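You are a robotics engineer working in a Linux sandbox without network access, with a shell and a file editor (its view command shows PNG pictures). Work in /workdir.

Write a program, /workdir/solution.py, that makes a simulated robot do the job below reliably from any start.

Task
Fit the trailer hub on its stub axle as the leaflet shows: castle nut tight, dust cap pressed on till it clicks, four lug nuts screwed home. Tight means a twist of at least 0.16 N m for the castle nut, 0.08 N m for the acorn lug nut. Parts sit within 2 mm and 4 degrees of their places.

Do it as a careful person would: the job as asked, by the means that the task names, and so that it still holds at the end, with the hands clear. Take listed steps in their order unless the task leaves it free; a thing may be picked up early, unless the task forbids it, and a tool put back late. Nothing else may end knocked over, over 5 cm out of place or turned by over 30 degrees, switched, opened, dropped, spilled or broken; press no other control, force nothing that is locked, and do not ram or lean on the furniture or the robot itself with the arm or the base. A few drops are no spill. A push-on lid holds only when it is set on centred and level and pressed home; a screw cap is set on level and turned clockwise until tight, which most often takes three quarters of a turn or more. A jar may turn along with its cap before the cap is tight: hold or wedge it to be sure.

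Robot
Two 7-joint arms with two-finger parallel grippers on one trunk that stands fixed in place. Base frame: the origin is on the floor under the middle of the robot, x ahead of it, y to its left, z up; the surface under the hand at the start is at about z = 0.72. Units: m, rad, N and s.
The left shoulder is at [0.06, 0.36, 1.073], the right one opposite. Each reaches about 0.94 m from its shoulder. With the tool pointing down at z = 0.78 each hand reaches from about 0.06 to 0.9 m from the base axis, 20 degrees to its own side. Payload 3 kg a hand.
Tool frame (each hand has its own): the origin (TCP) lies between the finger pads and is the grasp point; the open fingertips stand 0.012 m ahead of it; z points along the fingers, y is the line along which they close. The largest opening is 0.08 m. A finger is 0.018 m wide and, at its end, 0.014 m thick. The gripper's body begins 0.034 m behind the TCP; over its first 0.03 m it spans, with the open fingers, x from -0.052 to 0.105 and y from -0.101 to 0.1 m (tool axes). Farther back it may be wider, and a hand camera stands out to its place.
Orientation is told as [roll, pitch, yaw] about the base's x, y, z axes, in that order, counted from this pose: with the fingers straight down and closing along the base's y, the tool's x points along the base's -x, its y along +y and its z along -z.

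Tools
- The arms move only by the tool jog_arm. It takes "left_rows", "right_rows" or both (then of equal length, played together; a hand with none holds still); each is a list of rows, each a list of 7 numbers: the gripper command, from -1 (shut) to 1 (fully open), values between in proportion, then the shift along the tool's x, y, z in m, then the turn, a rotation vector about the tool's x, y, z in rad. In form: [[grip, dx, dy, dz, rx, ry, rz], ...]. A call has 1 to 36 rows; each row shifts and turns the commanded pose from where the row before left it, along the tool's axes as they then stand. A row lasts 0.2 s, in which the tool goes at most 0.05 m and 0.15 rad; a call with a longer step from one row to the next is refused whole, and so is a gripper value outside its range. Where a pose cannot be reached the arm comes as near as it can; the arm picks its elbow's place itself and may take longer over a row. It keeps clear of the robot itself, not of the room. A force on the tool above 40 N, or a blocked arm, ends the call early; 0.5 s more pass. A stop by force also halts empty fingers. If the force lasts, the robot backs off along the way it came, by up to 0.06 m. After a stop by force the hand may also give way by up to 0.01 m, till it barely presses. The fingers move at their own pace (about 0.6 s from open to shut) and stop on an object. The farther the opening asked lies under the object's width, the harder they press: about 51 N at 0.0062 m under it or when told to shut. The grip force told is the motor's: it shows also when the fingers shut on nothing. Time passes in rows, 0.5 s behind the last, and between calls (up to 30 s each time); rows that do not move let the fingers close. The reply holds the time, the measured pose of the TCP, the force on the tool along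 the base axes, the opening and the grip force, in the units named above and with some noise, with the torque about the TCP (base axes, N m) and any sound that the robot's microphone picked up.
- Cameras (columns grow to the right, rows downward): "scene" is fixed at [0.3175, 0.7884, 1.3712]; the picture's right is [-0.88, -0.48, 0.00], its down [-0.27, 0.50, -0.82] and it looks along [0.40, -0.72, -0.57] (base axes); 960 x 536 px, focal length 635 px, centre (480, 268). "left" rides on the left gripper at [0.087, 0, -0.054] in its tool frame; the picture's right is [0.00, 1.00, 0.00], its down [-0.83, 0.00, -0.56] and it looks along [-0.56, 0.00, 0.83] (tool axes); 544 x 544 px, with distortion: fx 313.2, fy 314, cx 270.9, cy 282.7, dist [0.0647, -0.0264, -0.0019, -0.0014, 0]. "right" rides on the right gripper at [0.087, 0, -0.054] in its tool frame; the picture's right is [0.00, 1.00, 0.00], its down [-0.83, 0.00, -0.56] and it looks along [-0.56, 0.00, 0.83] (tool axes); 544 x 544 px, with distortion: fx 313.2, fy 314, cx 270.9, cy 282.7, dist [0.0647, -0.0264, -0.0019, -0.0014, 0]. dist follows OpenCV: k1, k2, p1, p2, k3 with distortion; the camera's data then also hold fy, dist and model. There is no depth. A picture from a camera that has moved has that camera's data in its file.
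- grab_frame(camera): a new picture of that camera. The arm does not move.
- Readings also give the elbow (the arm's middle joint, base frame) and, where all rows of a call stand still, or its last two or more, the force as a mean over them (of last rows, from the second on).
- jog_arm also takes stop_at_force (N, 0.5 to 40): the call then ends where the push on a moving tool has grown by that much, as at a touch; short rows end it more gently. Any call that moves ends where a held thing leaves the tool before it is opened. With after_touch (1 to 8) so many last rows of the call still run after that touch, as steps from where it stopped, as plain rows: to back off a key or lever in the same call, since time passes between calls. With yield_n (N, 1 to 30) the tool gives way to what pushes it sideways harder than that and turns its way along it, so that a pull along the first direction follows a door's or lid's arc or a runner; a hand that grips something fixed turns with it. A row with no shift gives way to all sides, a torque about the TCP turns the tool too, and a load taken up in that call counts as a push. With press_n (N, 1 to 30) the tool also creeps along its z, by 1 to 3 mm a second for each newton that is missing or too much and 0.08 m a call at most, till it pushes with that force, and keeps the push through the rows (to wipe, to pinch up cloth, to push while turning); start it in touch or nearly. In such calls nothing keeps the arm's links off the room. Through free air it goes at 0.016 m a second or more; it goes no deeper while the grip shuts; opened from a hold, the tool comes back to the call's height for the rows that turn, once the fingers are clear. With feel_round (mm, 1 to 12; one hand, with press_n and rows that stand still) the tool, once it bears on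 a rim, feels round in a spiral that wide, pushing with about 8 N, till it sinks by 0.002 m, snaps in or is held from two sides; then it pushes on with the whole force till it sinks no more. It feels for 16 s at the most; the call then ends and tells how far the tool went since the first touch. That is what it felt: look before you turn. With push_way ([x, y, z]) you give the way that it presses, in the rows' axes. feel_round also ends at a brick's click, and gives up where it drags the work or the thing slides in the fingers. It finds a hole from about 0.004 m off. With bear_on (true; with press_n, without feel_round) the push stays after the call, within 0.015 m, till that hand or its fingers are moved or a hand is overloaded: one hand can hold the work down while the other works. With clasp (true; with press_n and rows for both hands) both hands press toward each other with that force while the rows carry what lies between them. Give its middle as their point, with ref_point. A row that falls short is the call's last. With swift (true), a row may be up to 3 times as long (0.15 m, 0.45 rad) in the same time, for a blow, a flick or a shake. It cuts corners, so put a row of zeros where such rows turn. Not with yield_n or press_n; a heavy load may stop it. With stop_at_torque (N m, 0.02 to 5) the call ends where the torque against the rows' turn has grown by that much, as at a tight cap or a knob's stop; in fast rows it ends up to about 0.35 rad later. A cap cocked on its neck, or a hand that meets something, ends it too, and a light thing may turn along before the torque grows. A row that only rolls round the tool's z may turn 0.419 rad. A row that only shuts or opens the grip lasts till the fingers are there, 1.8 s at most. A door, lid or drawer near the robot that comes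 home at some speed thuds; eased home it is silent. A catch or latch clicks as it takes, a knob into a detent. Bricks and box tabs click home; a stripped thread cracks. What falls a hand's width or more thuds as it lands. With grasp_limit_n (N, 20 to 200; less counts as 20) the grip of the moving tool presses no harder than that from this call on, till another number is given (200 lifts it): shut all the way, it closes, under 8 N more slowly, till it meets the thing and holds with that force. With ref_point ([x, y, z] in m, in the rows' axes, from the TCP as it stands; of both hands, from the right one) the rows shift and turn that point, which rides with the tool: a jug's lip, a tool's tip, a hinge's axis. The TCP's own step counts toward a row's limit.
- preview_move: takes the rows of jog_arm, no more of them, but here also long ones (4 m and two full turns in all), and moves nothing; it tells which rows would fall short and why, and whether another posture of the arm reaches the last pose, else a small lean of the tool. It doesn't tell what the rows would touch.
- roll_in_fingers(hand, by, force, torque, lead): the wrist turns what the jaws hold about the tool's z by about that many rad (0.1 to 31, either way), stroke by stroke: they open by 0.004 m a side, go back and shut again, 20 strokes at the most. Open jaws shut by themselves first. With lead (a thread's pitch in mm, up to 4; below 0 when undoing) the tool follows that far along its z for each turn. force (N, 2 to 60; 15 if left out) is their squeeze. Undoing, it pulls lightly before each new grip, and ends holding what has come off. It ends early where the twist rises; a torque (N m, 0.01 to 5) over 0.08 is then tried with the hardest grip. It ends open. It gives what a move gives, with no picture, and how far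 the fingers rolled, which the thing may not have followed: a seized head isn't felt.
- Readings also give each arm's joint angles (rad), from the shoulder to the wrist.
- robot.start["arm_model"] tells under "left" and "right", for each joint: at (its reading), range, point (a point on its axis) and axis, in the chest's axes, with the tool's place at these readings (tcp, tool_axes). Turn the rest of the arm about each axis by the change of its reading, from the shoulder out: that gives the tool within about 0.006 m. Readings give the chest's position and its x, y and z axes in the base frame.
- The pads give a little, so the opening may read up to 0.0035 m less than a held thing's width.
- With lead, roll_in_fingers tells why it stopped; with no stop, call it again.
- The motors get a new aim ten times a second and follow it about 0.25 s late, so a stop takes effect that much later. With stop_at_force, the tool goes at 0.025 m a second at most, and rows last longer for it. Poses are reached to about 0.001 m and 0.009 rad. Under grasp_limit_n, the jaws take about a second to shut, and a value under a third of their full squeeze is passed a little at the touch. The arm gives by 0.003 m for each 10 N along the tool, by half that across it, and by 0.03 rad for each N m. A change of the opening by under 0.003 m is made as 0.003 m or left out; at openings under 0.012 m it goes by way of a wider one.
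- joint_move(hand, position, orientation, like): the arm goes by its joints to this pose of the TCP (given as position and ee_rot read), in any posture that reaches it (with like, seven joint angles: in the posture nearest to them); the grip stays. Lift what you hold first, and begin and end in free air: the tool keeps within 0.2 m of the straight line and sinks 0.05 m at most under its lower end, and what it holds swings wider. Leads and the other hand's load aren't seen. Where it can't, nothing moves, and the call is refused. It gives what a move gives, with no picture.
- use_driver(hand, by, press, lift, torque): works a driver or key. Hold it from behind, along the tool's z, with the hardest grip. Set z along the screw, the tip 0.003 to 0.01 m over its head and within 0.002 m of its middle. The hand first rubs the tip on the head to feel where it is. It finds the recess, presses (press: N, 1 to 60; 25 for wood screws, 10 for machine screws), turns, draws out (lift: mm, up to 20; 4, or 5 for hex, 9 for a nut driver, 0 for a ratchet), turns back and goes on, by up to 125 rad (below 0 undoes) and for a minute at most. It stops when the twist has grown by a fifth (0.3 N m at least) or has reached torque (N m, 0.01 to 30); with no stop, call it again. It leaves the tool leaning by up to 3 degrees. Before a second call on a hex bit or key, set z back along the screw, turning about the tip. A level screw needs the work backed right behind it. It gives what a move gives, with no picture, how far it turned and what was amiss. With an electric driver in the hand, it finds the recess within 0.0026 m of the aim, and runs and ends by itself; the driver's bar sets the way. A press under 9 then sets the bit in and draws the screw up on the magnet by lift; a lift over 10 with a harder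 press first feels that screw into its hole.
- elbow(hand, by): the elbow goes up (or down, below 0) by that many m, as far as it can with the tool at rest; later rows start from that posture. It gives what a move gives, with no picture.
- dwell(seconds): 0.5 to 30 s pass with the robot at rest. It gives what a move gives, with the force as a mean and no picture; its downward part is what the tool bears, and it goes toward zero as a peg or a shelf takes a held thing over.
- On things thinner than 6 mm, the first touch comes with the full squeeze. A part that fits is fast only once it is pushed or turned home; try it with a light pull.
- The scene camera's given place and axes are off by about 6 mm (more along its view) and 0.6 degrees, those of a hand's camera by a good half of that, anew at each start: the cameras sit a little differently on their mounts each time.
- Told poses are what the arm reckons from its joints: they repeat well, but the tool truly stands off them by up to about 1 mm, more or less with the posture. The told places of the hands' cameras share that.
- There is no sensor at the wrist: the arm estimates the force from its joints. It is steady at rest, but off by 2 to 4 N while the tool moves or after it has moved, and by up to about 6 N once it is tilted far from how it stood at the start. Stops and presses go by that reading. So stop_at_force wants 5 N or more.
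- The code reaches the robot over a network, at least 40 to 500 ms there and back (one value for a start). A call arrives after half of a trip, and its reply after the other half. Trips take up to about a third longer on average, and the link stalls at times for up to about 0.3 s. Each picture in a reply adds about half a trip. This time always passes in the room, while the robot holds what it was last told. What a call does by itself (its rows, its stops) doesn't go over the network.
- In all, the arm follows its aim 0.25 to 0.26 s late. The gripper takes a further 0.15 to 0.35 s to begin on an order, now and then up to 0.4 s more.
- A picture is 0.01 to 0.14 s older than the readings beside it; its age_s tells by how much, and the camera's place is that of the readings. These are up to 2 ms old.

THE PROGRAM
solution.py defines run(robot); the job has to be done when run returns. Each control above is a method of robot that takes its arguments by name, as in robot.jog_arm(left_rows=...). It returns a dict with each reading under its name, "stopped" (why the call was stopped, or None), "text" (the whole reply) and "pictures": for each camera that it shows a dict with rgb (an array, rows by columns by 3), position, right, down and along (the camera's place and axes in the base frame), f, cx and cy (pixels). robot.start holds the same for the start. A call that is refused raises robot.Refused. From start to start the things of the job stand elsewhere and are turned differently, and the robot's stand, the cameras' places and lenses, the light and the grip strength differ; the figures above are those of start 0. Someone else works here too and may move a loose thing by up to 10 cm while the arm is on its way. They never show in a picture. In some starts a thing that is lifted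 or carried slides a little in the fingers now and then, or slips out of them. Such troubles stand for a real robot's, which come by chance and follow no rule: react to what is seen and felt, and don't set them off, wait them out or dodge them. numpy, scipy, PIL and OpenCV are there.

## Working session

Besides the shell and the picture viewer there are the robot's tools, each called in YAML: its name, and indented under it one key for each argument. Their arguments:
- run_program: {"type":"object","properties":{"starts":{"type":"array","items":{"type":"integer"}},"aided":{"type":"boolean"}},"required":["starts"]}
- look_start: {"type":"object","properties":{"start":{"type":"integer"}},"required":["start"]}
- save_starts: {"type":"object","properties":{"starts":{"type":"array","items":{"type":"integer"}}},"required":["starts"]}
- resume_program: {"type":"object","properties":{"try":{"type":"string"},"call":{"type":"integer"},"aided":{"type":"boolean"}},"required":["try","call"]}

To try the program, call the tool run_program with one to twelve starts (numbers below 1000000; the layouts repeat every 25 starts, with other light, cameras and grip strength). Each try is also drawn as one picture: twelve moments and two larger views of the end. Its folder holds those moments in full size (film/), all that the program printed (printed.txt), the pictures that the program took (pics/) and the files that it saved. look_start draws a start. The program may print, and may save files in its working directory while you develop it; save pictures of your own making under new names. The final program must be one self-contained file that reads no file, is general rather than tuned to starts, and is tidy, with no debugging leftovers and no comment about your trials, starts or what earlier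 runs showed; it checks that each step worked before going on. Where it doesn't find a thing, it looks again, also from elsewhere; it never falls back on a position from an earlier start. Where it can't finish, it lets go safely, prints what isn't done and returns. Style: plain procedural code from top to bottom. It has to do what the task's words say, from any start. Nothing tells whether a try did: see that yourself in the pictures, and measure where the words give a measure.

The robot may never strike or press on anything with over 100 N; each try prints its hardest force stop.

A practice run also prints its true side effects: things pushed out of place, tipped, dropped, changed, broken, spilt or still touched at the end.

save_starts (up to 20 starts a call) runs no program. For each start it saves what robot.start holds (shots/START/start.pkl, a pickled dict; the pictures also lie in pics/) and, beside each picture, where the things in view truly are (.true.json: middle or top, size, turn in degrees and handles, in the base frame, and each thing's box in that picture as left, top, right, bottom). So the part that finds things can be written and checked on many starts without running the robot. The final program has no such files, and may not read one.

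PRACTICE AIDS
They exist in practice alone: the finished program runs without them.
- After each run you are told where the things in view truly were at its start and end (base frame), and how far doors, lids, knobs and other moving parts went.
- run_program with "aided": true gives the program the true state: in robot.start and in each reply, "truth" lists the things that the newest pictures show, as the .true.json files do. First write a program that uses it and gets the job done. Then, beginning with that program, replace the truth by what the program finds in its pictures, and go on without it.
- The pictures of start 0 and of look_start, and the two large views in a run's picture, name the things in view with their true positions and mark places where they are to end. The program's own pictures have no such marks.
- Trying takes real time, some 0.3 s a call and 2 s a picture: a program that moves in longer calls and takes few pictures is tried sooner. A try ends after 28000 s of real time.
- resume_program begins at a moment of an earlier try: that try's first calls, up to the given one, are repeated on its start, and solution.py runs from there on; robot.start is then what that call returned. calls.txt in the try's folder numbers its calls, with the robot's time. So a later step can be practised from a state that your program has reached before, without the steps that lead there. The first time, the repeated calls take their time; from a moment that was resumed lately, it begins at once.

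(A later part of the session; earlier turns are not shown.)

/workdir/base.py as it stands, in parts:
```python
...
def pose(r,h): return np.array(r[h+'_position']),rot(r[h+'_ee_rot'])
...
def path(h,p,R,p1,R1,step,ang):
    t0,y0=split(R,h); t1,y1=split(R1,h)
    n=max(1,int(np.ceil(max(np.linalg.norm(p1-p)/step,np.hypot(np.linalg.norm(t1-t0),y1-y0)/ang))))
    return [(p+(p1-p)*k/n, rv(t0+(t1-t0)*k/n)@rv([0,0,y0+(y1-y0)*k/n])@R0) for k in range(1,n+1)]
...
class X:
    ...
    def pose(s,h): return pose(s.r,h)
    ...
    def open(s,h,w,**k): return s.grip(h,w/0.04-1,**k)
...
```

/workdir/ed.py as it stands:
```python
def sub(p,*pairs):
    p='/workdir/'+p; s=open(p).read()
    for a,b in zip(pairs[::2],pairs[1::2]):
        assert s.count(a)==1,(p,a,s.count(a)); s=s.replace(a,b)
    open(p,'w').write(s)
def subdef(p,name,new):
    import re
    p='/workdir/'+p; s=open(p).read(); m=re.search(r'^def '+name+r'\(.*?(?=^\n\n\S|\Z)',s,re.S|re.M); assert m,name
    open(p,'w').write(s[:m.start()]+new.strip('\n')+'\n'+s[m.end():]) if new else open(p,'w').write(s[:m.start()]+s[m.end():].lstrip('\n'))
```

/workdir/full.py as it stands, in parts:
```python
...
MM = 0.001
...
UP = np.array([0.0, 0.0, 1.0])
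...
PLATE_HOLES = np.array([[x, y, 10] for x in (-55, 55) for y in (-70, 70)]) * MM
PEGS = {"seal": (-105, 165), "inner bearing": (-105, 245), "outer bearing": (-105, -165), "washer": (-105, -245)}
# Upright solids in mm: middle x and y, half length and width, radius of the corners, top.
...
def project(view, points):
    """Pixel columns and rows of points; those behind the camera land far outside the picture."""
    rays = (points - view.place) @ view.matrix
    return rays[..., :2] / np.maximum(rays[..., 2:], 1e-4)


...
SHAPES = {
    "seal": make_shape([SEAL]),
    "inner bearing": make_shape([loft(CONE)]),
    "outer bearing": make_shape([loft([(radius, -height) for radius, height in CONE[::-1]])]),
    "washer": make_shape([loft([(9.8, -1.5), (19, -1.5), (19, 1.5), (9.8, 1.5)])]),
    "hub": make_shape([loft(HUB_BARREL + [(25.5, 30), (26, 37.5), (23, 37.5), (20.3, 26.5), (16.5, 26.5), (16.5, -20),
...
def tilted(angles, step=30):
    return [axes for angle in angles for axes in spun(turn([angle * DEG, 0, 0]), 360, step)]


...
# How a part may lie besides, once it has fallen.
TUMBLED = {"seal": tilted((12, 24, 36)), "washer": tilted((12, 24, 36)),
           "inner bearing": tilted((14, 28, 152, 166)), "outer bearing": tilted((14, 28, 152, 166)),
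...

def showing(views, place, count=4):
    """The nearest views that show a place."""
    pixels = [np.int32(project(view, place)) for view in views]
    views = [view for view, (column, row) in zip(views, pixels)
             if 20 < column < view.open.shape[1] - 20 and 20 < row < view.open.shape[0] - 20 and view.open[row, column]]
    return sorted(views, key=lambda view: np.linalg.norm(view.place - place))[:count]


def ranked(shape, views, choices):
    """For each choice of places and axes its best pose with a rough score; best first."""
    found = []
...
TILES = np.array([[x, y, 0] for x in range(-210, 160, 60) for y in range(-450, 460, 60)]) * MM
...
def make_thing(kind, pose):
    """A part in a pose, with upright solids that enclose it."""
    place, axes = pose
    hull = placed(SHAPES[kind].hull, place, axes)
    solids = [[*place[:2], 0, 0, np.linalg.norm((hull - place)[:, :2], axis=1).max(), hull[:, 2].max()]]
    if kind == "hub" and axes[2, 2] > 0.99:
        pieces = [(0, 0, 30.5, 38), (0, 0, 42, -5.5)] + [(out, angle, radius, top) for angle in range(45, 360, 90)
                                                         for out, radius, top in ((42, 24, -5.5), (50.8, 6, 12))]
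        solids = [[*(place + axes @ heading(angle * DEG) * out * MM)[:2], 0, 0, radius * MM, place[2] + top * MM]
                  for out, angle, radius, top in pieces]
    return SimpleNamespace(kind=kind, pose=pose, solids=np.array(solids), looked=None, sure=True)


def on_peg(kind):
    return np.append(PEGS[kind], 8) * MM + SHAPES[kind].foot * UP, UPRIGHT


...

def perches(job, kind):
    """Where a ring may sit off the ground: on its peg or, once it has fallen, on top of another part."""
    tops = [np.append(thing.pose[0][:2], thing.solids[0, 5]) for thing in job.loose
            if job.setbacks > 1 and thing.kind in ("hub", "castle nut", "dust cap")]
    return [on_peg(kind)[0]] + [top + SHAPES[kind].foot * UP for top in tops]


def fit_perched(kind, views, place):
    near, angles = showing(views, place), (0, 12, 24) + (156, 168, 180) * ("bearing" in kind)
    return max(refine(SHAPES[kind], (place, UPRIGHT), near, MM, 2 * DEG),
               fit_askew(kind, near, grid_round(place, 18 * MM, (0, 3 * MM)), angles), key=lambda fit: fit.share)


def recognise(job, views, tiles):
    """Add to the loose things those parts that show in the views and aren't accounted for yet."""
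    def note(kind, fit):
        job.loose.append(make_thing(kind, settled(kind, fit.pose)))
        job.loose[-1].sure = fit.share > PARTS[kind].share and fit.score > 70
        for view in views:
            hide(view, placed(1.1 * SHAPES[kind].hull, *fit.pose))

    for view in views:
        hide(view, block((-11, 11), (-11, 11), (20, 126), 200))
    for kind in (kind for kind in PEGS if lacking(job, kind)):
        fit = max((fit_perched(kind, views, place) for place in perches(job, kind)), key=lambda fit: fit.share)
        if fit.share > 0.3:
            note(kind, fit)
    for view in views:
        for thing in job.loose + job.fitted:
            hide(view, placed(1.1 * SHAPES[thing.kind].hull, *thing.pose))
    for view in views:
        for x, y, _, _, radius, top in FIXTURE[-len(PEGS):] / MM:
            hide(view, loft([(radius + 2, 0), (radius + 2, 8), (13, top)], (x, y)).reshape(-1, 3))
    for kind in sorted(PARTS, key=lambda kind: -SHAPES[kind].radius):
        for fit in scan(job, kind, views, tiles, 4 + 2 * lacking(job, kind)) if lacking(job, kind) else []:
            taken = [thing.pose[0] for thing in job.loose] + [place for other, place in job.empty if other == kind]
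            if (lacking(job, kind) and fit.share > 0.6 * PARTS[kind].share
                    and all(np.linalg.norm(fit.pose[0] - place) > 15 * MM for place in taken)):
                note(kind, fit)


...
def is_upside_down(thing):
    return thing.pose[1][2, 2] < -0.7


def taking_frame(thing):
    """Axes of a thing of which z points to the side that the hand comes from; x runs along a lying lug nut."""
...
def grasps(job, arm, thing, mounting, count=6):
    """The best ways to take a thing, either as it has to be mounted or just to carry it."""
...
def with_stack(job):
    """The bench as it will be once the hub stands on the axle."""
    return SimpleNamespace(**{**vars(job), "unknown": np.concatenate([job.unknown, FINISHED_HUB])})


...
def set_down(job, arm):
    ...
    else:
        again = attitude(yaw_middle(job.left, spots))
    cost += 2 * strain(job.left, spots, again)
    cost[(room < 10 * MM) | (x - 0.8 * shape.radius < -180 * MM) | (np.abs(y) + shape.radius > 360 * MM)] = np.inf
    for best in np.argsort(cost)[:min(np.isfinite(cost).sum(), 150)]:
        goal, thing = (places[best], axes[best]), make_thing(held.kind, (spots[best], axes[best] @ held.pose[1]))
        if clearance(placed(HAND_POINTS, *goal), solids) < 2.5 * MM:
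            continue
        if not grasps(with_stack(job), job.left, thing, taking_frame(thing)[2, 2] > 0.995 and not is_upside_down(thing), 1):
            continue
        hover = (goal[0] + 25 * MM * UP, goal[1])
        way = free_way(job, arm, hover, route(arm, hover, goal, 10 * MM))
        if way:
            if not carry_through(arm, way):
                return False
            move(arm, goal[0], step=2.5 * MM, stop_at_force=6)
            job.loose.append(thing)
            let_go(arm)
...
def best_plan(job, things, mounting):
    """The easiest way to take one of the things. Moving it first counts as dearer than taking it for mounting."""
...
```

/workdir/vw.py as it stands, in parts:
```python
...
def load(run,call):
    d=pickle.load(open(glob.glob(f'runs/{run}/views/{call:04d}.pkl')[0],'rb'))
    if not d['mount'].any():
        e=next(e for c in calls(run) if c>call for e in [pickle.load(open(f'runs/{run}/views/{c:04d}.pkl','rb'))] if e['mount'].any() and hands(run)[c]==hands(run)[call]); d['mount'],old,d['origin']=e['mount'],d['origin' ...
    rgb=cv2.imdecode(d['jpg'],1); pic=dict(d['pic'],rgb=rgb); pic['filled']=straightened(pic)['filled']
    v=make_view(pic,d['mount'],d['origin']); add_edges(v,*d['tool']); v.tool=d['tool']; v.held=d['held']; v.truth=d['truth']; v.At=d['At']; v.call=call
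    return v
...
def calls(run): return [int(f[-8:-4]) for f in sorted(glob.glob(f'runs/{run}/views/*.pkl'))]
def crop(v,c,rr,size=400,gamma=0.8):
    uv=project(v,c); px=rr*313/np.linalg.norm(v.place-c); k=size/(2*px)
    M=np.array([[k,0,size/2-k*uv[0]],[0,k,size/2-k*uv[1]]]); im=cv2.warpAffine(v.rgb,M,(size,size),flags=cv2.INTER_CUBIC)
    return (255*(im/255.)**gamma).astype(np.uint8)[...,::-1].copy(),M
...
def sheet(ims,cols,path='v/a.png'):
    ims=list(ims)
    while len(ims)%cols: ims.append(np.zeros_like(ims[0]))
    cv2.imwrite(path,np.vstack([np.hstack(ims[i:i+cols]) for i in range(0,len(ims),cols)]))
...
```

```bash
cd /workdir; cat exp/lab.py; cat exp/e42.py; cat t33.py; cat t34.py; cat ed.py; ls runs/036_start170/ runs/036_start164 | head -50; cat dev.py
```

```text
def lab(robot,ck):
    robot=Spy(robot); EV.f=open('ev.txt','w',buffering=1); _os.makedirs('views',exist_ok=True)
    job,EV.At=_pickle.load(open('/workdir/runs/'+ck,'rb')); job.left.robot=job.right.robot=robot
    for a in (job.left,job.right):
        take_reading(a,robot.dwell(seconds=0.5)); a.aim=(a.place,a.axes); a.opening=a.width
    EV.job=job
    return job,job.left
def T(name,cam='left'):
    arm=EV.job.left; arm.robot.grab_frame(camera=cam); t=true(name,arm.place+arm.origin); return np.array(t['centre'])-EV.At,t['tilt']
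def go(arm,p,A=None,**k):
    for _ in range(3):
        if move(arm,p,A,**k) or 'left the tool' not in arm.stopped: break
def centre_seal(job, arm, yaw):
    views = look_at(job, arm, PARTS["seal"].seat * UP, 0.165, 3, subject=job.fitted[-1])
    fit = fit_askew("seal", views, grid_round(37 * MM * UP, 3 * MM), (5, 12)); aside = fit.pose[0] * [1, 1, 0]
    print(desc(fit), end=' ')
    axes, arm.opening = attitude(yaw, -60 * DEG), 66 * MM
    grip = 44 * MM * UP + 8 * MM * heading(yaw)
    hover = (grip + 50 * MM * (heading(yaw) + UP), axes)
    print('room %.1f'%(1000*clearance(placed(HAND_POINTS, grip, axes), solids_of(job, job.fitted[-1]))), end=' ')
    if not travel(job, arm, hover, route(arm, hover, (grip, axes), 10 * MM), 4 * MM):
        return False
    move(arm, grip + aside, step=10 * MM, stop_at_force=7); print(mm(arm.place-grip-aside),arm.stopped[:30],T('seal'))
    set_fingers(arm, 48 * MM); print('closed',arm.width,T('seal'))
    move(arm, grip, step=2 * MM, stop_at_force=7); print('centred',arm.force,T('seal'))
    shift(arm, -2 * MM * UP, step=2 * MM, stop_at_force=7); print('down',arm.force,T('seal'))
    set_fingers(arm, 66 * MM); print('open',T('seal'))
    return move(arm, hover[0], step=15 * MM)
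def run(robot):
    job,arm=lab(robot,CK); job.loose=[t for t in job.loose if t.kind!='seal']; job.fitted.append(make_thing('seal',(33*MM*UP,UPRIGHT)))
    for yaw in (200,180,220):
        print(centre_seal(job,arm,yaw*DEG),T('seal'))
        if is_seated(job,'seal'): print('seated'); break
import pickle,glob
from full import *
np.set_printoptions(precision=1,suppress=True,linewidth=200)
ck=sorted(glob.glob('runs/030_start150/ck_*.pkl'),key=lambda f:int(f.split('_')[-1][:-4]))[-1]
job,At=pickle.load(open(ck,'rb')); print(ck,At)
job.loose=[t for t in job.loose if t.kind!='washer']
for t in job.loose: print(t.kind,t.pose[0]*1000)
w=make_thing('washer',(np.array([22.8,-190.5,1.5])*MM,UPRIGHT)); job.loose.append(w)
for arm in (job.left,job.right):
    for m in (True,False):
        c=grasp_choices(job,arm,w,m); print(arm.name,m,len(c[0]),len(grasps(job,arm,w,m)), np.unique((c[1][:,2]*1000).round(1))[:12])
job,At=pickle.load(open('runs/030_start161/ck_411.pkl','rb'))
for t in job.loose: print(t.kind,t.pose[0]*1000)
import pickle,glob,time,sys
from vw import *
def test(run,ck,kind,a,b,setbacks=2,drop=()):
    job,At=pickle.load(open(f'runs/{run}/{ck}','rb')); job.setbacks=setbacks
    job.loose=[t for t in job.loose if t.kind!=kind]
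    views=[load(run,c) for c in calls(run) if a<=c<=b]; t=time.time(); n=len(job.loose)
    recognise(job,views,TILES if len(views)>6 else TILES[np.linalg.norm(TILES,axis=1)<0.19])
    print(run,kind,len(views),'views',[(t.kind,t.pose[0]*1000,round(np.degrees(np.arccos(t.pose[1][2,2]))),t.sure) for t in job.loose[n:]],'%.0fs'%(time.time()-t))
test('030_start154','ck_325.pkl','outer bearing',348,359,1)
test('030_start154','ck_325.pkl','outer bearing',381,432)
test('030_start161','ck_411.pkl','washer',436,449,1)
test('030_start161','ck_411.pkl','washer',450,501)
test('030_start160',sorted(glob.glob('runs/030_start160/ck_*'),key=lambda f:int(f.split('_')[-1][:-4]))[-1].split('/')[-1],'dust cap',678,729)
test('030_start159','ck_93.pkl','seal',194,245)
def sub(p,*pairs):
    p='/workdir/'+p; s=open(p).read()
    for a,b in zip(pairs[::2],pairs[1::2]):
        assert s.count(a)==1,(p,a,s.count(a)); s=s.replace(a,b)
    open(p,'w').write(s)
def subdef(p,name,new):
    import re
    p='/workdir/'+p; s=open(p).read(); m=re.search(r'^def '+name+r'\(.*?(?=^\n\n\S|\Z)',s,re.S|re.M); assert m,name
    open(p,'w').write(s[:m.start()]+new.strip('\n')+'\n'+s[m.end():]) if new else open(p,'w').write(s[:m.start()]+s[m.end():].lstrip('\n'))
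runs/036_start164:
calls.txt
ck_131.pkl
ck_93.pkl
ev.txt
film
film.png
log.txt
pics
printed.txt
solution.py
views

runs/036_start170/:
calls.txt
ck_115.pkl
ck_155.pkl
ck_188.pkl
ev.txt
film
film.png
log.txt
pics
printed.txt
solution.py
views
# appended to experiments only
import time as _time, pickle as _pickle, os as _os
np.set_printoptions(precision=4,suppress=True,linewidth=220)
DEV=SimpleNamespace(calls=0,truth=[],clock=0,t0=_time.time(),log=None,pics=0)
class Spy:
    def __init__(s,robot):
        s.r=robot; s.start=robot.start; s.Refused=robot.Refused; DEV.log=open('log.txt','w',buffering=1); s.note(robot.start)
    def note(s,q):
        t=q.get('truth')
        if t: DEV.truth=t['things'] if isinstance(t,dict) else t
    def __getattr__(s,n):
        def f(**k):
            q=getattr(s.r,n)(**k); DEV.calls+=1; s.note(q)
            h='right' if 'right_rows' in k or k.get('hand')=='right' else 'left'
            if 'clock' in q and h+'_position' in q:
                DEV.clock=q['clock']; DEV.last=q
                ex=[l for l in q['text'].split('\n') if not l.startswith(('stops so far','left_','right_','clock','chest','left joints allow','right joints allow','stopped'))]
                DEV.log.write(f"{DEV.calls} {q['clock']} {n} {h[0]} n={len(k.get(h+'_rows',[]))} { {a:b for a,b in k.items() if 'rows' not in a and a!='hand'} or ''} p{q[h+'_position']} r{q[h+'_ee_rot']} F{q[h+'_force']} T{q[h+'_ft_torque']} w{q[h+'_width']} g{q[h+'_grip_force']} q{q[h+'_joint angles']} {q['stopped'] or ''} {ex or ''}\n")
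            else: DEV.log.write(f"{DEV.calls} {n} {k.get('camera','')} {q['text'][:300] if n=='preview_move' else ''}\n")
            return q
        return f
def dlog(*a): DEV.log.write('# '+' '.join(str(x) for x in a)+'\n')
def dprint(*a): print(DEV.calls,int(DEV.clock),*a); dlog(*a)
def true(name,near):
    L=[t for t in DEV.truth if name in t['name']]
    return min(L,key=lambda t:np.linalg.norm(np.array(t['centre'])-near)) if L else None
def tstr(name,near):
    t=true(name,near); return f"{name} {t['centre']} y{t['yaw']} t{t['tilt']}" if t else name+' -'
```

```bash
cd /workdir; for r in runs/0*; do if [ -f $r/ev.txt ]; then n=$(grep -c 'DROPPED' $r/ev.txt); l=$(grep -c '> recover' $r/ev.txt); echo -n "$(basename $r):$n/$l "; fi; done; echo; grep -h 'left the tool' runs/02[0-9]_*/ev.txt runs/030*/ev.txt | cut -c1-150 | head -40
```

```text
016_start1:0/0 016_start13:0/0 016_start7:0/0 017_start1:0/1 017_start13:0/0 017_start5:0/7 017_start7:0/0 018_start1:0/2 018_start11:0/2 018_start13:0/3 018_start22:0/5 018_start3:0/0 018_start5:0/0 018_start7:0/0 018_start9:0/4 023_start22:0/0 024_start100:0/0 024_start102:0/0 024_start104:0/0 024_start106:0/7 024_start108:0/0 024_start110:0/0 024_start112:0/2 024_start114:0/0 024_start116:0/13 024_start118:0/0 024_start120:0/0 024_start124:0/0 025_start127:0/3 025_start130:0/0 025_start131:0/3 025_start133:0/2 025_start137:0/0 025_start138:0/0 025_start141:0/1 025_start143:0/0 029_start131:0/0 029_start138:0/1 029_start143:0/0 030_start150:3/14 030_start151:0/0 030_start153:1/13 030_start154:4/4 030_start157:1/14 030_start159:0/0 030_start160:5/7 030_start161:4/7 031_start153:0/0 032_start153:0/0 033_start131:0/0 033_start133:0/0 033_start141:0/0 034_start159:0/0 035_start131:0/0 035_start133:0/0 035_start141:0/0 036_start162:4/17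 036_start164:1/1 036_start165:5/7 036_start166:7/7 036_start167:5/6 036_start168:5/6 036_start169:6/6 036_start170:1/12 
221 372s         stop l (-105.3,165.5,52.6) goal (-105.1,165.3,54.0) F [-1.2  1.4 -0.5] w45.3 stopped in row 2 (left hand): the held thing left the to
122 189s         stop l (-104.8,165.6,53.3) goal (-105.1,166.0,54.0) F [ 0.7 -0.4 -1.2] w37.0 stopped in row 2 (left hand): the held thing left the to
154 239s         stop l (-105.5,166.1,51.5) goal (-105.4,166.2,54.0) F [ 0.7  0.4 -0.9] w44.6 stopped in row 2 (left hand): the held thing left the to
207 329s         stop l (-105.7,246.5,55.3) goal (-105.3,246.0,55.0) F [ 1.   0.2 -0.5] w33.7 stopped in row 6 (left hand): the held thing left the to
302 477s         stop l (-105.9,-164.4,65.1) goal (-105.4,-164.6,65.0) F [ 1.6 -1.2 -1.5] w33.0 stopped in row 5 (left hand): the held thing left the 
505 862s       stop l (-38.8,-256.7,147.3) goal (0.7,0.0,160.4) F [ 0.4 -0.4 -1.2] w45.5 stopped in row 4 (left hand): the held thing left the tool;  
613 1073s       stop l (-22.7,-157.7,173.7) goal (-0.5,0.0,162.0) F [ 0.  -0.9  0.7] w41.3 stopped in row 15 (left hand): the held thing left the tool
1011 1924s     stop l (-155.8,-69.6,63.2) goal (-39.7,39.7,105.4) F [ 1.5  0.  -1.9] w0.0 stopped in row 1 (left hand): the held thing left the tool; 
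1200 2320s     stop l (-96.1,-34.9,141.2) goal (-39.6,39.5,105.0) F [-0.4 -1.3 -0.6] w2.0 stopped in row 15 (left hand): the held thing left the tool;
102 131s         stop l (-105.4,164.7,52.6) goal (-105.1,164.9,54.0) F [-0.7  1.5  0.5] w44.1 stopped in row 2 (left hand): the held thing left the to
138 179s         stop l (-106.1,164.6,53.2) goal (-105.1,164.7,54.0) F [ 0.6  1.7 -0.3] w37.2 stopped in row 2 (left hand): the held thing left the to
122 208s         stop l (-105.7,165.0,52.0) goal (-105.1,165.1,54.0) F [ 1.2  0.1 -0.1] w44.9 stopped in row 2 (left hand): the held thing left the to
160 249s         stop l (-105.6,165.2,52.3) goal (-105.0,165.0,54.0) F [ 2.1 -0.9 -4. ] w45.0 stopped in row 2 (left hand): the held thing left the to
421 675s       stop l (-94.6,-22.0,120.6) goal (-0.0,0.0,160.7) F [ 0.7 -0.7 -1.7] w40.9 stopped in row 11 (left hand): the held thing left the tool; 
910 1698s       stop l (-154.6,110.6,44.5) goal (-154.9,110.4,56.0) F [-0.1  0.  -1.8] w15.2 stopped in row 4 (left hand): the held thing left the too
939 1738s       stop l (-156.9,110.9,56.1) goal (-156.9,110.9,56.0) F [ 0.6  1.2 -2.8] w15.2 stopped in row 5 (left hand): the held thing left the too
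180 285s         stop l (-105.0,164.6,53.4) goal (-105.3,164.9,54.0) F [-0.6  0.1 -1. ] w45.1 stopped in row 2 (left hand): the held thing left the to
128 228s         stop l (-105.1,164.9,48.2) goal (-104.9,165.0,54.0) F [ 0.1  0.  -0.1] w46.4 stopped in row 2 (left hand): the held thing left the to
160 263s         stop l (-105.1,165.2,47.4) goal (-104.6,165.0,54.0) F [ 0.6  0.5 -0.4] w44.3 stopped in row 2 (left hand): the held thing left the to
195 305s         stop l (-104.5,164.3,54.2) goal (-105.1,164.7,54.0) F [ 0.1 -0.2 -1.4] w43.6 stopped in row 2 (left hand): the held thing left the to
251 378s         stop l (-104.4,165.1,50.0) goal (-105.0,164.9,55.5) F [ 0.4  0.6 -0.6] w44.6 stopped in row 2 (left hand): the held thing left the to
152 246s         stop l (-105.8,165.7,52.3) goal (-105.5,165.4,54.0) F [-0.4 -0.2  0.2] w44.3 stopped in row 2 (left hand): the held thing left the to
308 444s         stop l (-105.5,166.5,51.5) goal (-105.3,165.8,54.0) F [ 0.  -0.5  0.3] w44.5 stopped in row 2 (left hand): the held thing left the to
953 1626s     stop l (-105.2,-83.8,81.6) goal (-39.9,39.8,105.7) F [-0.2 -3.6  2.6] w0.0 stopped in row 16 (left hand): the held thing left the tool; 
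108 178s         stop l (-106.5,166.1,51.8) goal (-105.4,165.6,54.0) F [ 0.   1.2 -0.6] w45.2 stopped in row 2 (left hand): the held thing left the to
128 213s         stop l (-105.3,165.3,51.7) goal (-105.3,165.3,54.0) F [ 0.5 -0.2 -0.4] w45.9 stopped in row 2 (left hand): the held thing left the to
128 271s         stop l (-105.5,164.9,53.0) goal (-104.9,164.8,54.0) F [-1.3 -0.6 -1. ] w46.0 stopped in row 2 (left hand): the held thing left the to
152 311s         stop l (-105.8,165.3,52.4) goal (-105.5,165.2,54.0) F [ 2.  -1.  -1.3] w46.3 stopped in row 2 (left hand): the held thing left the to
128 232s         stop l (-105.5,165.0,21.2) goal (-105.3,165.3,21.0) F [ 1.  -0.3 -3. ] w41.5 stopped in row 7 (left hand): the held thing left the to
352 508s         stop l (-105.4,165.5,21.4) goal (-105.4,165.3,21.0) F [ 0.8 -0.3  0.8] w40.5 stopped in row 7 (left hand): the held thing left the to
132 248s         stop l (-104.6,165.6,21.3) goal (-104.9,164.6,21.0) F [ 0.3 -1.4  0.2] w40.3 stopped in row 7 (left hand): the held thing left the to
171 296s         stop l (-103.6,165.6,21.2) goal (-104.3,165.0,21.0) F [ 1.6 -0.5 -1.3] w51.3 stopped in row 7 (left hand): the held thing left the to
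173 298s         stop l (-105.1,165.3,45.5) goal (-104.3,165.0,54.0) F [-0.1  0.4 -1.7] w42.1 stopped in row 3 (left hand): the held thing left the to
206 339s         stop l (-98.9,164.2,26.9) goal (-98.8,164.8,26.9) F [-0.6 -0.6 -2. ] w39.2 stopped in row 1 (left hand): the held thing left the tool
208 341s         stop l (-99.0,164.7,48.5) goal (-98.8,164.8,59.9) F [ 0.8  0.7 -1.4] w41.7 stopped in row 3 (left hand): the held thing left the tool
241 384s         stop l (-95.3,164.5,21.5) goal (-95.2,164.6,23.3) F [-1.4  0.7 -2.4] w41.7 stopped in row 4 (left hand): the held thing left the tool
242 385s         stop l (-95.2,165.1,23.2) goal (-95.2,164.6,23.3) F [ 0.1  0.2 -1.9] w43.6 stopped in row 2 (left hand): the held thing left the tool
243 386s         stop l (-95.4,164.8,44.9) goal (-95.2,164.6,56.3) F [-1.  -0.4 -1.8] w41.6 stopped in row 3 (left hand): the held thing left the tool
276 426s         stop l (-97.7,166.3,21.3) goal (-97.0,166.5,23.6) F [ 0.   0.2 -0.1] w38.1 stopped in row 4 (left hand): the held thing left the tool
278 429s         stop l (-97.1,166.3,45.3) goal (-97.0,166.5,56.6) F [-0.5  0.8 -2.5] w32.2 stopped in row 3 (left hand): the held thing left the tool
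```

```bash
cd /workdir; awk '/DROPPED/{f=1} f' runs/036_start164/ev.txt | cut -c1-190 | head -30; grep -B8 DROPPED runs/036_start164/ev.txt | cut -c1-200; cat runs/036_start164/printed.txt | tail -5
```

```text
151 237s       DROPPED inner bearing 11 of 13 (-0.7,-0.4,144.5)  TRUE d(-104.3,-164.6,-129.5) y-90 t180
151 237s     < bring_over  L (0.0,0.0,145.0) 0.0000 = False 
151 237s   < put_on_axle  = False 
151 237s   > recover  L
153 241s     > search  (-0.7,-0.4,144.5) []
165 256s       lacking ['inner bearing'] 4 views
165 256s     < search  = None cpu13
165 256s   < recover  = None cpu13
165 256s   > bring_home  inner bearing
171 274s       upright inner bearing fit[(-0.3,0.2,31.1) tilt1 dir148 sh0.25 sc252] yaw7 2 views  TRUE d(-104.7,-165.2,-16.1) y-90 t180
177 281s       upright inner bearing fit[(0.3,-0.5,31.7) tilt2 dir128 sh0.20 sc322] yaw7 4 views  TRUE d(-105.3,-164.5,-16.7) y-90 t180
177 281s     < is_seated  inner bearing = False 
177 281s     > push_down  L inner bearing -1.5708
181 293s     < push_down  = None 
187 299s       upright inner bearing fit[(-0.6,0.7,32.3) tilt3 dir26 sh0.20 sc165] yaw5 2 views  TRUE d(-104.4,-165.7,-17.3) y-90 t180
193 305s       upright inner bearing fit[(-0.3,-0.2,31.8) tilt2 dir-118 sh0.20 sc318] yaw-5 4 views  TRUE d(-104.7,-164.8,-16.8) y-90 t180
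193 305s     < is_seated  inner bearing = False 
193 305s     > push_down  L inner bearing 0.0000
197 317s     < push_down  = None 
203 322s       upright inner bearing fit[(0.1,0.1,31.0) tilt1 dir-137 sh0.25 sc239] yaw5 2 views  TRUE d(-105.1,-165.1,-16.0) y-90 t180
209 332s       upright inner bearing fit[(-0.2,0.1,31.1) tilt1 dir111 sh0.25 sc490] yaw7 4 views  TRUE d(-104.8,-165.1,-16.1) y-90 t180
209 332s     < is_seated  inner bearing = False 
209 332s     > push_down  L inner bearing -2.3562
213 348s     < push_down  = None 
219 353s       upright inner bearing fit[(-0.1,0.4,31.8) tilt2 dir135 sh0.24 sc225] yaw-3 2 views  TRUE d(-104.9,-165.4,-16.8) y-90 t180
225 360s       upright inner bearing fit[(-0.1,0.2,31.2) tilt1 dir-136 sh0.24 sc474] yaw2 4 views  TRUE d(-104.9,-165.2,-16.2) y-90 t180
225 360s     < is_seated  inner bearing = False 
225 360s   < bring_home  = False 
225 360s   > look_on_spindle  inner bearing
234 371s   < look_on_spindle  = None 
140 221s     > carry_out  plan[inner bearing (-105.6,245.2,15.0) L m=True c=0.11]
140 221s       > pick_up  L inner bearing(-105.6,245.2,15.0) tilt0 dir0 TRUE d(0.6,-0.2,0.0) y-90 t0 [grasp[(-105.6,245.2,15.0) pitch0 o61 c0.11] x6]
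146 232s       < pick_up  = True 
146 232s     < carry_out  = True 
146 232s   < fetch  = True 
146 232s   > put_on_axle  L
147 232s       way 55 55 55 55 55 55 78 100 123 146 146 146 144
149 237s       stop l (-0.7,-0.4,144.5) goal (0.0,0.0,144.5) F [-1.1  0.  -0.4] w0.0  ['heard: thud']
151 237s       DROPPED inner bearing 11 of 13 (-0.7,-0.4,144.5)  TRUE d(-104.3,-164.6,-129.5) y-90 t180
seal 206 ok; inner 802 FAILED; Not done: inner bearing, hub, outer bearing, washer, castle nut, dust cap, lug nut, lug nut, lug nut, lug nut
calls 486 clock 838.3 real 1190
```

```bash
cd /workdir; grep DROPPED runs/036_start16[78]/ev.txt | cut -c1-170;  for s in 167 168; do echo $s; ls runs/036_start$s/*.pkl | tr '\n' ' '; awk '/DROPPED washer/{f=1} f' runs/036_start$s/ev.txt | grep 'search\|found\|lacking\|close' | cut -c1-150 | head -14; done; cat vw.py
```

```text
runs/036_start167/ev.txt:136 219s       DROPPED seal 14 of 17 (1.0,-0.2,145.1)  TRUE d(-39.0,23.2,-122.1) y-27 t25
runs/036_start167/ev.txt:229 343s       DROPPED inner bearing 4 of 14 (-41.2,98.7,73.9)  TRUE d(-16.8,40.3,-66.9) y-68 t0
runs/036_start167/ev.txt:296 435s       DROPPED hub 4 of 12 (23.9,85.1,129.4)  TRUE d(19.1,67.9,-91.4) y79 t0
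runs/036_start167/ev.txt:363 535s       DROPPED outer bearing 3 of 15 (-133.1,-82.0,64.9)  TRUE d(13.1,-43.0,-57.9) y-69 t180
runs/036_start167/ev.txt:462 666s       DROPPED washer 9 of 12 (-0.6,0.4,149.0)  TRUE d(-120.4,-76.4,-133.0) y112 t55
runs/036_start168/ev.txt:160 266s       DROPPED seal 4 of 14 (-42.6,66.0,87.3)  TRUE d(-17.4,26.0,-77.3) y-86 t17
runs/036_start168/ev.txt:253 388s       DROPPED inner bearing 13 of 14 (-0.2,0.4,143.2)  TRUE d(-71.8,14.6,-126.2) y-150 t144
runs/036_start168/ev.txt:365 572s       DROPPED hub 11 of 12 (0.1,-0.2,202.2)  TRUE d(-1.1,73.2,-147.2) y40 t55
runs/036_start168/ev.txt:434 681s       DROPPED outer bearing 11 of 15 (-22.7,-13.0,150.5)  TRUE d(22.7,13.0,-106.5) y-136 t0
runs/036_start168/ev.txt:607 969s         DROPPED washer 3 of 10 (-112.6,-88.5,46.2)  TRUE d(5.6,-67.5,-35.2) y-94 t34
167
runs/036_start167/ck_113.pkl runs/036_start167/ck_209.pkl runs/036_start167/ck_276.pkl runs/036_start167/ck_343.pkl runs/036_start167/ck_410.pkl 464 669s     > search  (-0.6,0.4,149.0) []
476 679s       lacking ['washer'] 4 views
476 679s     < search  = None cpu5
545 764s     > search  None []
597 828s       lacking ['washer'] 16 views
597 828s     < search  = None cpu26
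597 828s     > search  None []
649 914s       lacking ['washer'] 16 views
649 914s     < search  = None cpu25
649 914s     > search  None []
701 999s       lacking ['washer'] 16 views
701 999s     < search  = None cpu24
701 999s     > search  None []
753 1083s       lacking ['washer'] 16 views
168
runs/036_start168/ck_135.pkl runs/036_start168/ck_233.pkl runs/036_start168/ck_345.pkl runs/036_start168/ck_414.pkl runs/036_start168/ck_585.pkl 609 972s         > search  (-112.6,-88.5,46.2) []
623 991s           lacking ['washer'] 4 views
623 991s         < search  = None cpu8
623 991s     > search  None []
675 1063s       lacking ['washer'] 16 views
675 1063s     < search  = None cpu27
675 1063s     > search  None []
727 1148s       lacking ['washer'] 16 views
727 1148s     < search  = None cpu28
727 1148s     > search  None []
779 1235s       lacking ['washer'] 16 views
779 1235s     < search  = None cpu28
779 1235s     > search  None []
831 1319s       lacking ['washer'] 16 views
import sys,glob,pickle,cv2,numpy as np
import full
from full import *
np.set_printoptions(precision=2,suppress=True,linewidth=200)
def load(run,call):
    d=pickle.load(open(glob.glob(f'runs/{run}/views/{call:04d}.pkl')[0],'rb'))
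    if not d['mount'].any():
        e=next(e for c in calls(run) if c>call for e in [pickle.load(open(f'runs/{run}/views/{c:04d}.pkl','rb'))] if e['mount'].any() and hands(run)[c]==hands(run)[call]); d['mount'],old,d['origin']=e['mount'],d['origin'],e['origin']; d['tool']=(d['tool'][0]+old-d['origin'],*d['tool'][1:])
    rgb=cv2.imdecode(d['jpg'],1); pic=dict(d['pic'],rgb=rgb); pic['filled']=straightened(pic)['filled']
    v=make_view(pic,d['mount'],d['origin']); add_edges(v,*d['tool']); v.tool=d['tool']; v.held=d['held']; v.truth=d['truth']; v.At=d['At']; v.call=call
    return v
import functools
@functools.cache
def hands(run): return {int(l.split()[0]):l.split()[2] for l in open(f'runs/{run}/log.txt') if ' grab_frame ' in l and l[0]!='#'}
def calls(run): return [int(f[-8:-4]) for f in sorted(glob.glob(f'runs/{run}/views/*.pkl'))]
def crop(v,c,rr,size=400,gamma=0.8):
    uv=project(v,c); px=rr*313/np.linalg.norm(v.place-c); k=size/(2*px)
    M=np.array([[k,0,size/2-k*uv[0]],[0,k,size/2-k*uv[1]]]); im=cv2.warpAffine(v.rgb,M,(size,size),flags=cv2.INTER_CUBIC)
    return (255*(im/255.)**gamma).astype(np.uint8)[...,::-1].copy(),M
def over(im,M,v,kind,pose,col=(0,255,0)):
    for u in project(v,placed(outline(SHAPES[kind],pose,v,1000)[0],*pose)):
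        q=M@[u[0],u[1],1]; cv2.circle(im,(int(round(q[0])),int(round(q[1]))),1,col,-1)
    return im
def held_pose(v): return v.tool[0]+v.tool[1]@v.held.pose[0],v.tool[1]@v.held.pose[1]
def truths(v,name): return [(np.array(t['centre'])-v.At,t['yaw'],t['tilt']) for t in v.truth if name in t['name']]
def sheet(ims,cols,path='v/a.png'):
    ims=list(ims)
    while len(ims)%cols: ims.append(np.zeros_like(ims[0]))
    cv2.imwrite(path,np.vstack([np.hstack(ims[i:i+cols]) for i in range(0,len(ims),cols)]))
if __name__=='__main__':
    ims=[]; mode=sys.argv[1]
    for a in sys.argv[2:]:
        run,cs=a.split(':')
        for c in cs.split(','):
            v=load(run,int(c))
            if mode=='held':
                p=held_pose(v); im,M=crop(v,p[0],max(SHAPES[v.held.kind].radius*1.5,0.03)); over(im,M,v,v.held.kind,p)
            elif mode=='full': im=cv2.resize((255*(v.rgb/255.)**0.8).astype(np.uint8)[...,::-1],(400,400),interpolation=cv2.INTER_AREA)
            else:
                x=[float(t) for t in mode.split(',')]; im,M=crop(v,np.array(x[:3])*MM,x[3]*MM)
            cv2.putText(im,f'{run}:{c}',(4,14),0,0.45,(0,255,255),1); ims.append(im)
    sheet(ims,min(len(ims),3 if len(ims)<7 else 4))
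```

```bash
cd /workdir; export OMP_NUM_THREADS=1 OPENBLAS_NUM_THREADS=1; cat > t35.py <<'E'
from vw import *
ims=[]
for run,a,b,c in (('036_start167',464,597,(-121,-76,16)),('036_start168',609,675,(-107,-156,11))):
    c=np.array(c)*MM
    vs=showing([load(run,k) for k in calls(run) if a<=k<=b],c,4)
    for v in vs:
        im,M=crop(v,c,0.05,300); cv2.putText(im,str(v.call),(4,14),0,0.45,(0,255,255),1); ims.append(im)
sheet(ims,4)
E
python t35.py
```

```text
(no output)
```

View /workdir/v/a.png

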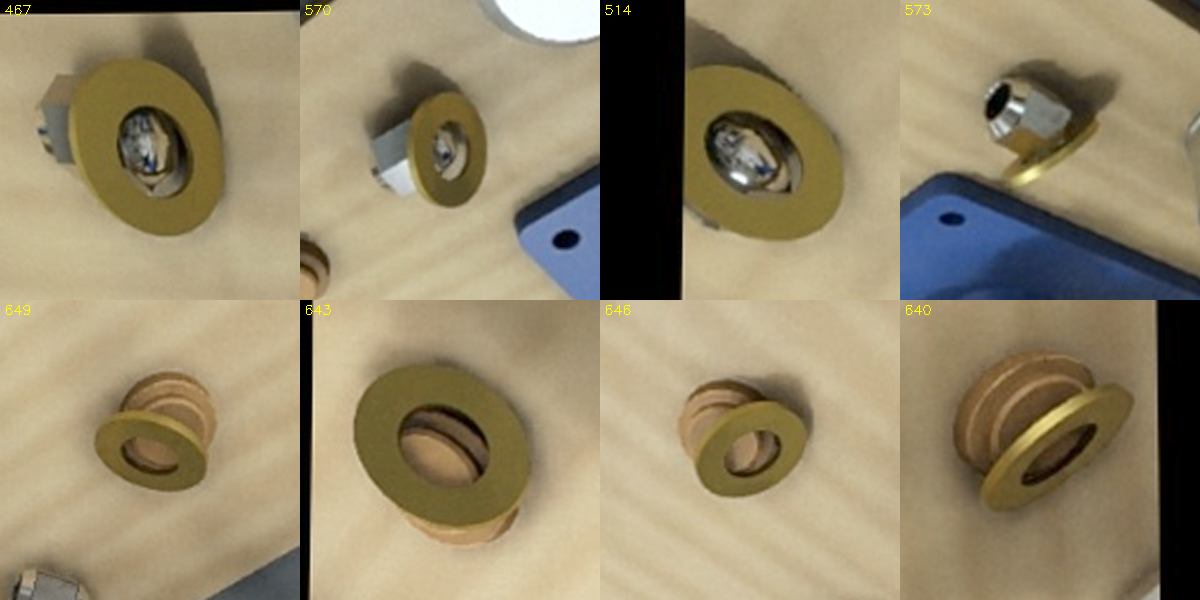

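```bash
cd /workdir; export OMP_NUM_THREADS=1 OPENBLAS_NUM_THREADS=1; cat > /tmp/p.py <<'E'
import sys; sys.path.insert(0,'/workdir')
from ed import *
sub('src/g_find.py','TUMBLED = {"seal": tilted((12, 24, 36)), "washer": tilted((12, 24, 36)),','TUMBLED = {"seal": tilted((12, 24, 36, 50)), "washer": tilted((12, 24, 36, 50, 65)),')
subdef('src/h_things.py','perches','''
def perches(job, kind):
    """Where a ring may sit off the ground: on its peg or, once it has fallen, on another peg or part."""
    if job.setbacks < 2:
        return [on_peg(kind)[0]]
    tops = [np.append(peg, PEG_TOP / MM) * MM for peg in PEGS.values()
            if all(np.linalg.norm(thing.pose[0][:2] - np.array(peg) * MM) > 15 * MM for thing in job.loose)]
    tops += [np.append(thing.pose[0][:2], thing.solids[0, 5]) for thing in job.loose
             if thing.kind in ("hub", "castle nut", "dust cap")]
    return [top + SHAPES[kind].foot * UP for top in tops]
''')
sub('src/h_things.py','''    tops = [np.append(peg, PEG_TOP / MM) * MM for peg in PEGS.values()
            if all(np.linalg.norm(thing.pose[0][:2] - np.array(peg) * MM) > 15 * MM for thing in job.loose)]
''','''    tops = [peg for peg in PEGS.values() if all(np.linalg.norm(thing.pose[0] - peg) > 15 * MM for thing in job.loose)]
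''','np.append(PEGS[kind], 8) * MM + SHAPES','PEGS[kind] + SHAPES','(0, 12, 24) + (156','(0, 12, 24, 36) + (156','(50.8, 6, 12)','(50.8, 11, 12)')
sub('src/a_head.py','PEGS = {"seal": (-105, 165), "inner bearing": (-105, 245), "outer bearing": (-105, -165), "washer": (-105, -245)}','''PEGS = {kind: np.array([-105, y, 8]) * MM
        for kind, y in (("seal", 165), ("inner bearing", 245), ("outer bearing", -165), ("washer", -245))}''')
sub('src/i_grasp.py','return thing.pose[1][2, 2] < -0.7','return thing.pose[1][2, 2] < (-0.7 if thing.kind == "lug nut" else -0.35)')
sub('src/i_grasp.py','''        if not grasps(with_stack(job), job.left, thing, taking_frame(thing)[2, 2] > 0.995 and not is_upside_down(thing), 1):
''','''        level = taking_frame(thing)[2, 2] > 0.995 and not is_upside_down(thing)
        if not grasps(with_stack(job), job.left, thing, level, 1):
''')
E
python /tmp/p.py; cat src/*.py > full.py; grep -n 'PEGS' full.py | cut -c1-140
cat > t36.py <<'E'
import pickle,glob,time,sys
from vw import *
import full
_fp=full.fit_perched
def fp(kind,views,place):
    r=_fp(kind,views,place); print('   perch',place*1000,'%.2f %.0f'%(r.share,r.score),r.pose[0]*1000,round(np.degrees(np.arccos(r.pose[1][2,2])))); return r
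full.fit_perched=fp
def test(run,ck,kind,a,b,setbacks=2,drop=()):
    job,At=pickle.load(open(f'runs/{run}/{ck}','rb')); job.setbacks=setbacks
    job.loose=[t for t in job.loose if t.kind!=kind and t.kind not in drop]; job.todo=[k for k in job.todo if k not in drop]
    if kind not in job.todo: job.todo.insert(0,kind)
    views=[load(run,c) for c in calls(run) if a<=c<=b]; t=time.time(); n=len(job.loose)
    recognise(job,views,TILES if len(views)>6 else TILES[np.linalg.norm(TILES,axis=1)<0.19])
    print(run,kind,len(views),'views',[(t.kind,t.pose[0]*1000,round(np.degrees(np.arccos(t.pose[1][2,2]))),t.sure) for t in job.loose[n:]],'%.0fs'%(time.time()-t))
    for t in job.loose[n:]:
        p=best_plan(job,[t],True); print('   plan',p.cost,getattr(p,'mounting',None))
if __name__=='__main__':
    i=int(sys.argv[1])
    test(*[('036_start167','ck_410.pkl','washer',464,476,1),('036_start167','ck_410.pkl','washer',545,597,1),('036_start168','ck_585.pkl','washer',675,727,2),('036_start168','ck_585.pkl','seal',675,727,2,('washer',)),('036_start167','ck_410.pkl','inner bearing',545,597,2,('washer',)),('036_start170','ck_188.pkl','hub',291,343,2)][i])
E
nproc; for i in 0 1 2 3 4 5; do python t36.py $i > /tmp/o$i.txt 2>&1 & done; wait; cat /tmp/o[0-5].txt
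```

```text
35:PEGS = {kind: np.array([-105, y, 8]) * MM
873:    return PEGS[kind] + SHAPES[kind].foot * UP, UPRIGHT
886:    heights = [resting(SHAPES[kind].hull, place, axes)[2]] + ([on_peg(kind)[0][2]] if kind in PEGS else [])
899:    tops = [peg for peg in PEGS.values() if all(np.linalg.norm(thing.pose[0] - peg) > 15 * MM for thing in job.loose)]
921:    for kind in (kind for kind in PEGS if lacking(job, kind)):
929:        for x, y, _, _, radius, top in FIXTURE[-len(PEGS):] / MM:
1
   perch [-105.  -245.     9.5] 0.11 3 [-108.52 -238.58    8.49] 13
036_start167 washer 4 views [] 29s
   perch [-105.  -245.     9.5] 0.13 43 [-103.79 -240.33    5.06] 17
036_start167 washer 17 views [] 101s
   perch [-105.   165.     9.5] 0.23 173 [-105.88  165.42    7.16] 2
   perch [-105.   245.     9.5] 0.22 185 [-106.64  247.2     4.33] 13
   perch [-105.  -165.     9.5] 0.42 493 [-107.49 -155.89   11.96] 33
   perch [-105.  -245.     9.5] 0.11 18 [-105.   -245.66    8.82] 21
   perch [-188.01 -221.31   43.19] 0.10 -2 [-194.7  -225.99   38.99] 26
   perch [ -41.97 -345.8    16.5 ] 0.13 35 [ -42.24 -346.72   12.67] 43
036_start168 washer 17 views [('washer', array([-107.49, -155.89,   11.96]), 33, np.True_)] 9s
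   plan 1.303597106455367 False
   perch [-105.  165.   11.] 0.21 278 [-105.82  165.2     4.93] 1
   perch [-105.  245.   11.] 0.13 77 [-106.92  245.91   10.32] 23
   perch [-105. -165.   11.] 0.11 42 [-109.95 -162.04    9.68] 10
   perch [-105. -245.   11.] 0.07 -60 [-107.54 -245.43    7.05] 27
   perch [-188.01 -221.31   44.69] 0.07 -99 [-198.17 -230.66   42.96] 29
   perch [ -41.97 -345.8    18.  ] 0.11 20 [ -41.84 -348.29   11.1 ] 27
036_start168 seal 17 views [] 103s
   perch [-105.  165.   15.] 0.16 120 [-107.72  165.94    8.59] 2
   perch [-105.  245.   15.] 0.14 119 [-109.22  245.72   12.48] 52
   perch [-105. -165.   15.] 0.08 -39 [-108.52 -163.11   13.02] 41
   perch [-105. -245.   15.] 0.07 -69 [-113.84 -250.22   12.02] 35
   perch [-160.14   -7.91   41.3 ] 0.17 232 [-168.75   -6.37   44.19] 173
   perch [  55.13 -264.95   22.  ] 0.05 -131 [  41.86 -264.6    20.79] 11
036_start167 inner bearing 17 views [] 105s
036_start170 hub 17 views [('hub', array([-17.4 , 208.45,  41.46]), 121, np.False_)] 126s
   plan 1.2978554432478833 False
```

```bash
cd /workdir; export OMP_NUM_THREADS=1 OPENBLAS_NUM_THREADS=1; cat > t37.py <<'E'
from t36 import *
_scan=full.scan
def scan(job,kind,views,tiles,count):
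    r=_scan(job,kind,views,tiles,count)
    for f in r: print('  scan',f.pose[0]*1000,round(np.degrees(np.arccos(f.pose[1][2,2]))),'%.2f %.0f'%(f.share,f.score))
    print([t.pose[0]*1000 for t in job.loose])
    return r
full.scan=scan
test('036_start167','ck_410.pkl','washer',545,597,1)
E
python t37.py
```

```text
   perch [-105.  -245.     9.5] 0.13 43 [-103.79 -240.33    5.06] 17
  scan [171.25 230.96   3.87] 49 0.12 13
  scan [-185.09   61.24    6.76] 71 0.11 7
  scan [-120.    -78.     15.77] 53 0.00 -0
  scan [-120.    -75.     17.59] 65 0.00 -0
  scan [-189.62  -58.01    6.6 ] 72 0.10 -3
  scan [133.35 179.07  14.61] 49 0.10 -3
[array([-160.14,   -7.91,   17.5 ]), array([  55.13, -264.95,    7.5 ]), array([-124.08,  -87.75,   10.5 ]), array([ -20.18, -381.02,   -1.5 ]), array([ 107.13, -288.23,   10.5 ]), array([  25.  , -150.  ,    9.86])]
036_start167 washer 17 views [] 41s
```

```bash
cd /workdir; export OMP_NUM_THREADS=1 OPENBLAS_NUM_THREADS=1; cat > /tmp/p.py <<'E'
import sys; sys.path.insert(0,'/workdir')
from ed import *
subdef('src/g_find.py','showing','''
def showing(views, place, count=4):
    """The nearest views that have a place in them. Those in which it is covered come last."""
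    found = []
    for view in views:
        column, row = np.int32(project(view, place))
        if 20 < column < view.open.shape[1] - 20 and 20 < row < view.open.shape[0] - 20:
            found.append((np.linalg.norm(view.place - place) + (not view.open[row, column]), view))
    return [view for _, view in sorted(found, key=lambda pair: pair[0])[:count]]
''')
sub('src/h_things.py','np.linalg.norm(fit.pose[0] - place) > 15 * MM for place in taken','np.linalg.norm(fit.pose[0] - place) > 11 * MM for place in taken')
E
python /tmp/p.py; cat src/*.py > full.py; python t37.py; head -30 t26.py
```

```text
   perch [-105.  -245.     9.5] 0.13 43 [-103.79 -240.33    5.06] 17
  scan [-121.18  -76.02   15.75] 55 0.42 168
  scan [-121.21  -76.06   15.71] 55 0.41 168
  scan [171.25 230.97   3.86] 49 0.12 13
  scan [  24.56 -154.1     3.44] 15 0.10 -4
  scan [-189.34  -57.12    5.78] 73 0.10 -4
  scan [-185.32   60.52    7.31] 71 0.09 -4
[array([-160.14,   -7.91,   17.5 ]), array([  55.13, -264.95,    7.5 ]), array([-124.08,  -87.75,   10.5 ]), array([ -20.18, -381.02,   -1.5 ]), array([ 107.13, -288.23,   10.5 ]), array([  25.  , -150.  ,    9.86])]
036_start167 washer 17 views [('washer', array([-121.18,  -76.02,   15.75]), 55, np.True_)] 45s
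   plan 1.3450510628750143 False
# dry run of the handling logic on the 25 layouts: a fake robot that always gets where it is told
from t16 import *
import full
def dry(s):
    job=make(s); job.todo=list(PARTS)+['lug nut']*3; job.empty=[]; log=[]
    def follow(arm,poses,openings=None,**o):
        if arm.held and len(poses)>1: H.append([p[0][2] for p in poses])
        arm.aim=poses[-1]; arm.place,arm.axes=arm.aim; arm.stopped=''
        arm.opening=(openings or [arm.opening])[-1]; arm.width=arm.opening if arm.opening>0.001 and not arm.held else PARTS[CUR[0]].width
        return True
    def park(job,arm): arm.aim=(PARKING[arm.name]-arm.origin,attitude(0.)); arm.place,arm.axes=arm.aim
    def inspect(job,arm,thing): thing.looked=arm; CUR[0]=thing.kind; arm.aim=(thing.pose[0]+[-0.02,0,0.07],attitude(yaw_middle(arm,thing.pose[0]))); arm.place,arm.axes=arm.aim; return thing
    H=[]; CUR=['seal']
    def set_down(job,arm):
        k=arm.held.kind; r=SD(job,arm); log.append(f"{k[0]}{arm.name[0].upper()}>"+('%.0f,%.0f'%tuple(job.loose[-1].pose[0][:2]*1000) if r else 'FAIL')); return r
    def pick_up(job,arm,thing,options):
        CUR[0]=thing.kind
        if options and options[0].cost>2: log.append('[%.1f]'%options[0].cost)
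        return PU(job,arm,thing,options)
    vars(full).update(follow=follow,park=park,inspect=inspect,can_follow=lambda *a:True,see_held=lambda a:True,snap=lambda a:None,set_down=set_down,pick_up=pick_up,
        refine=lambda sh,pose,*a,**k:SimpleNamespace(pose=pose,share=1),search=lambda *a,**k:log.append('SEARCH'))
    t0=time.time(); full.clear_behind_axle(job); log.append('|')
    for k in list(job.todo):
        if not full.fetch(job,k): log.append('NOFETCH '+k); break
        H.clear()
        if k=='lug nut': ok=full.bring_over(job,job.left,STUD_CIRCLE*heading(WORK_ANGLE)+0.1055*UP,WORK_ANGLE-np.pi)
        else: ok=full.bring_over(job,job.left,(AXLE_TOP+SHAPES[k].foot+0.012)*UP,CASTLE_YAW*(k=='castle nut'))
        h=np.concatenate(H)*1000 if H else np.zeros(1)
        log.append(f"{k[0]}:{(h>95).sum()}/{len(h)}^{h.max():.0f}"+('' if ok else 'NOWAY')); job.left.held=None; job.todo.pop(0)
        if k!='lug nut': job.fitted.append(make_thing(k,(PARTS[k].seat*UP,UPRIGHT)))
```

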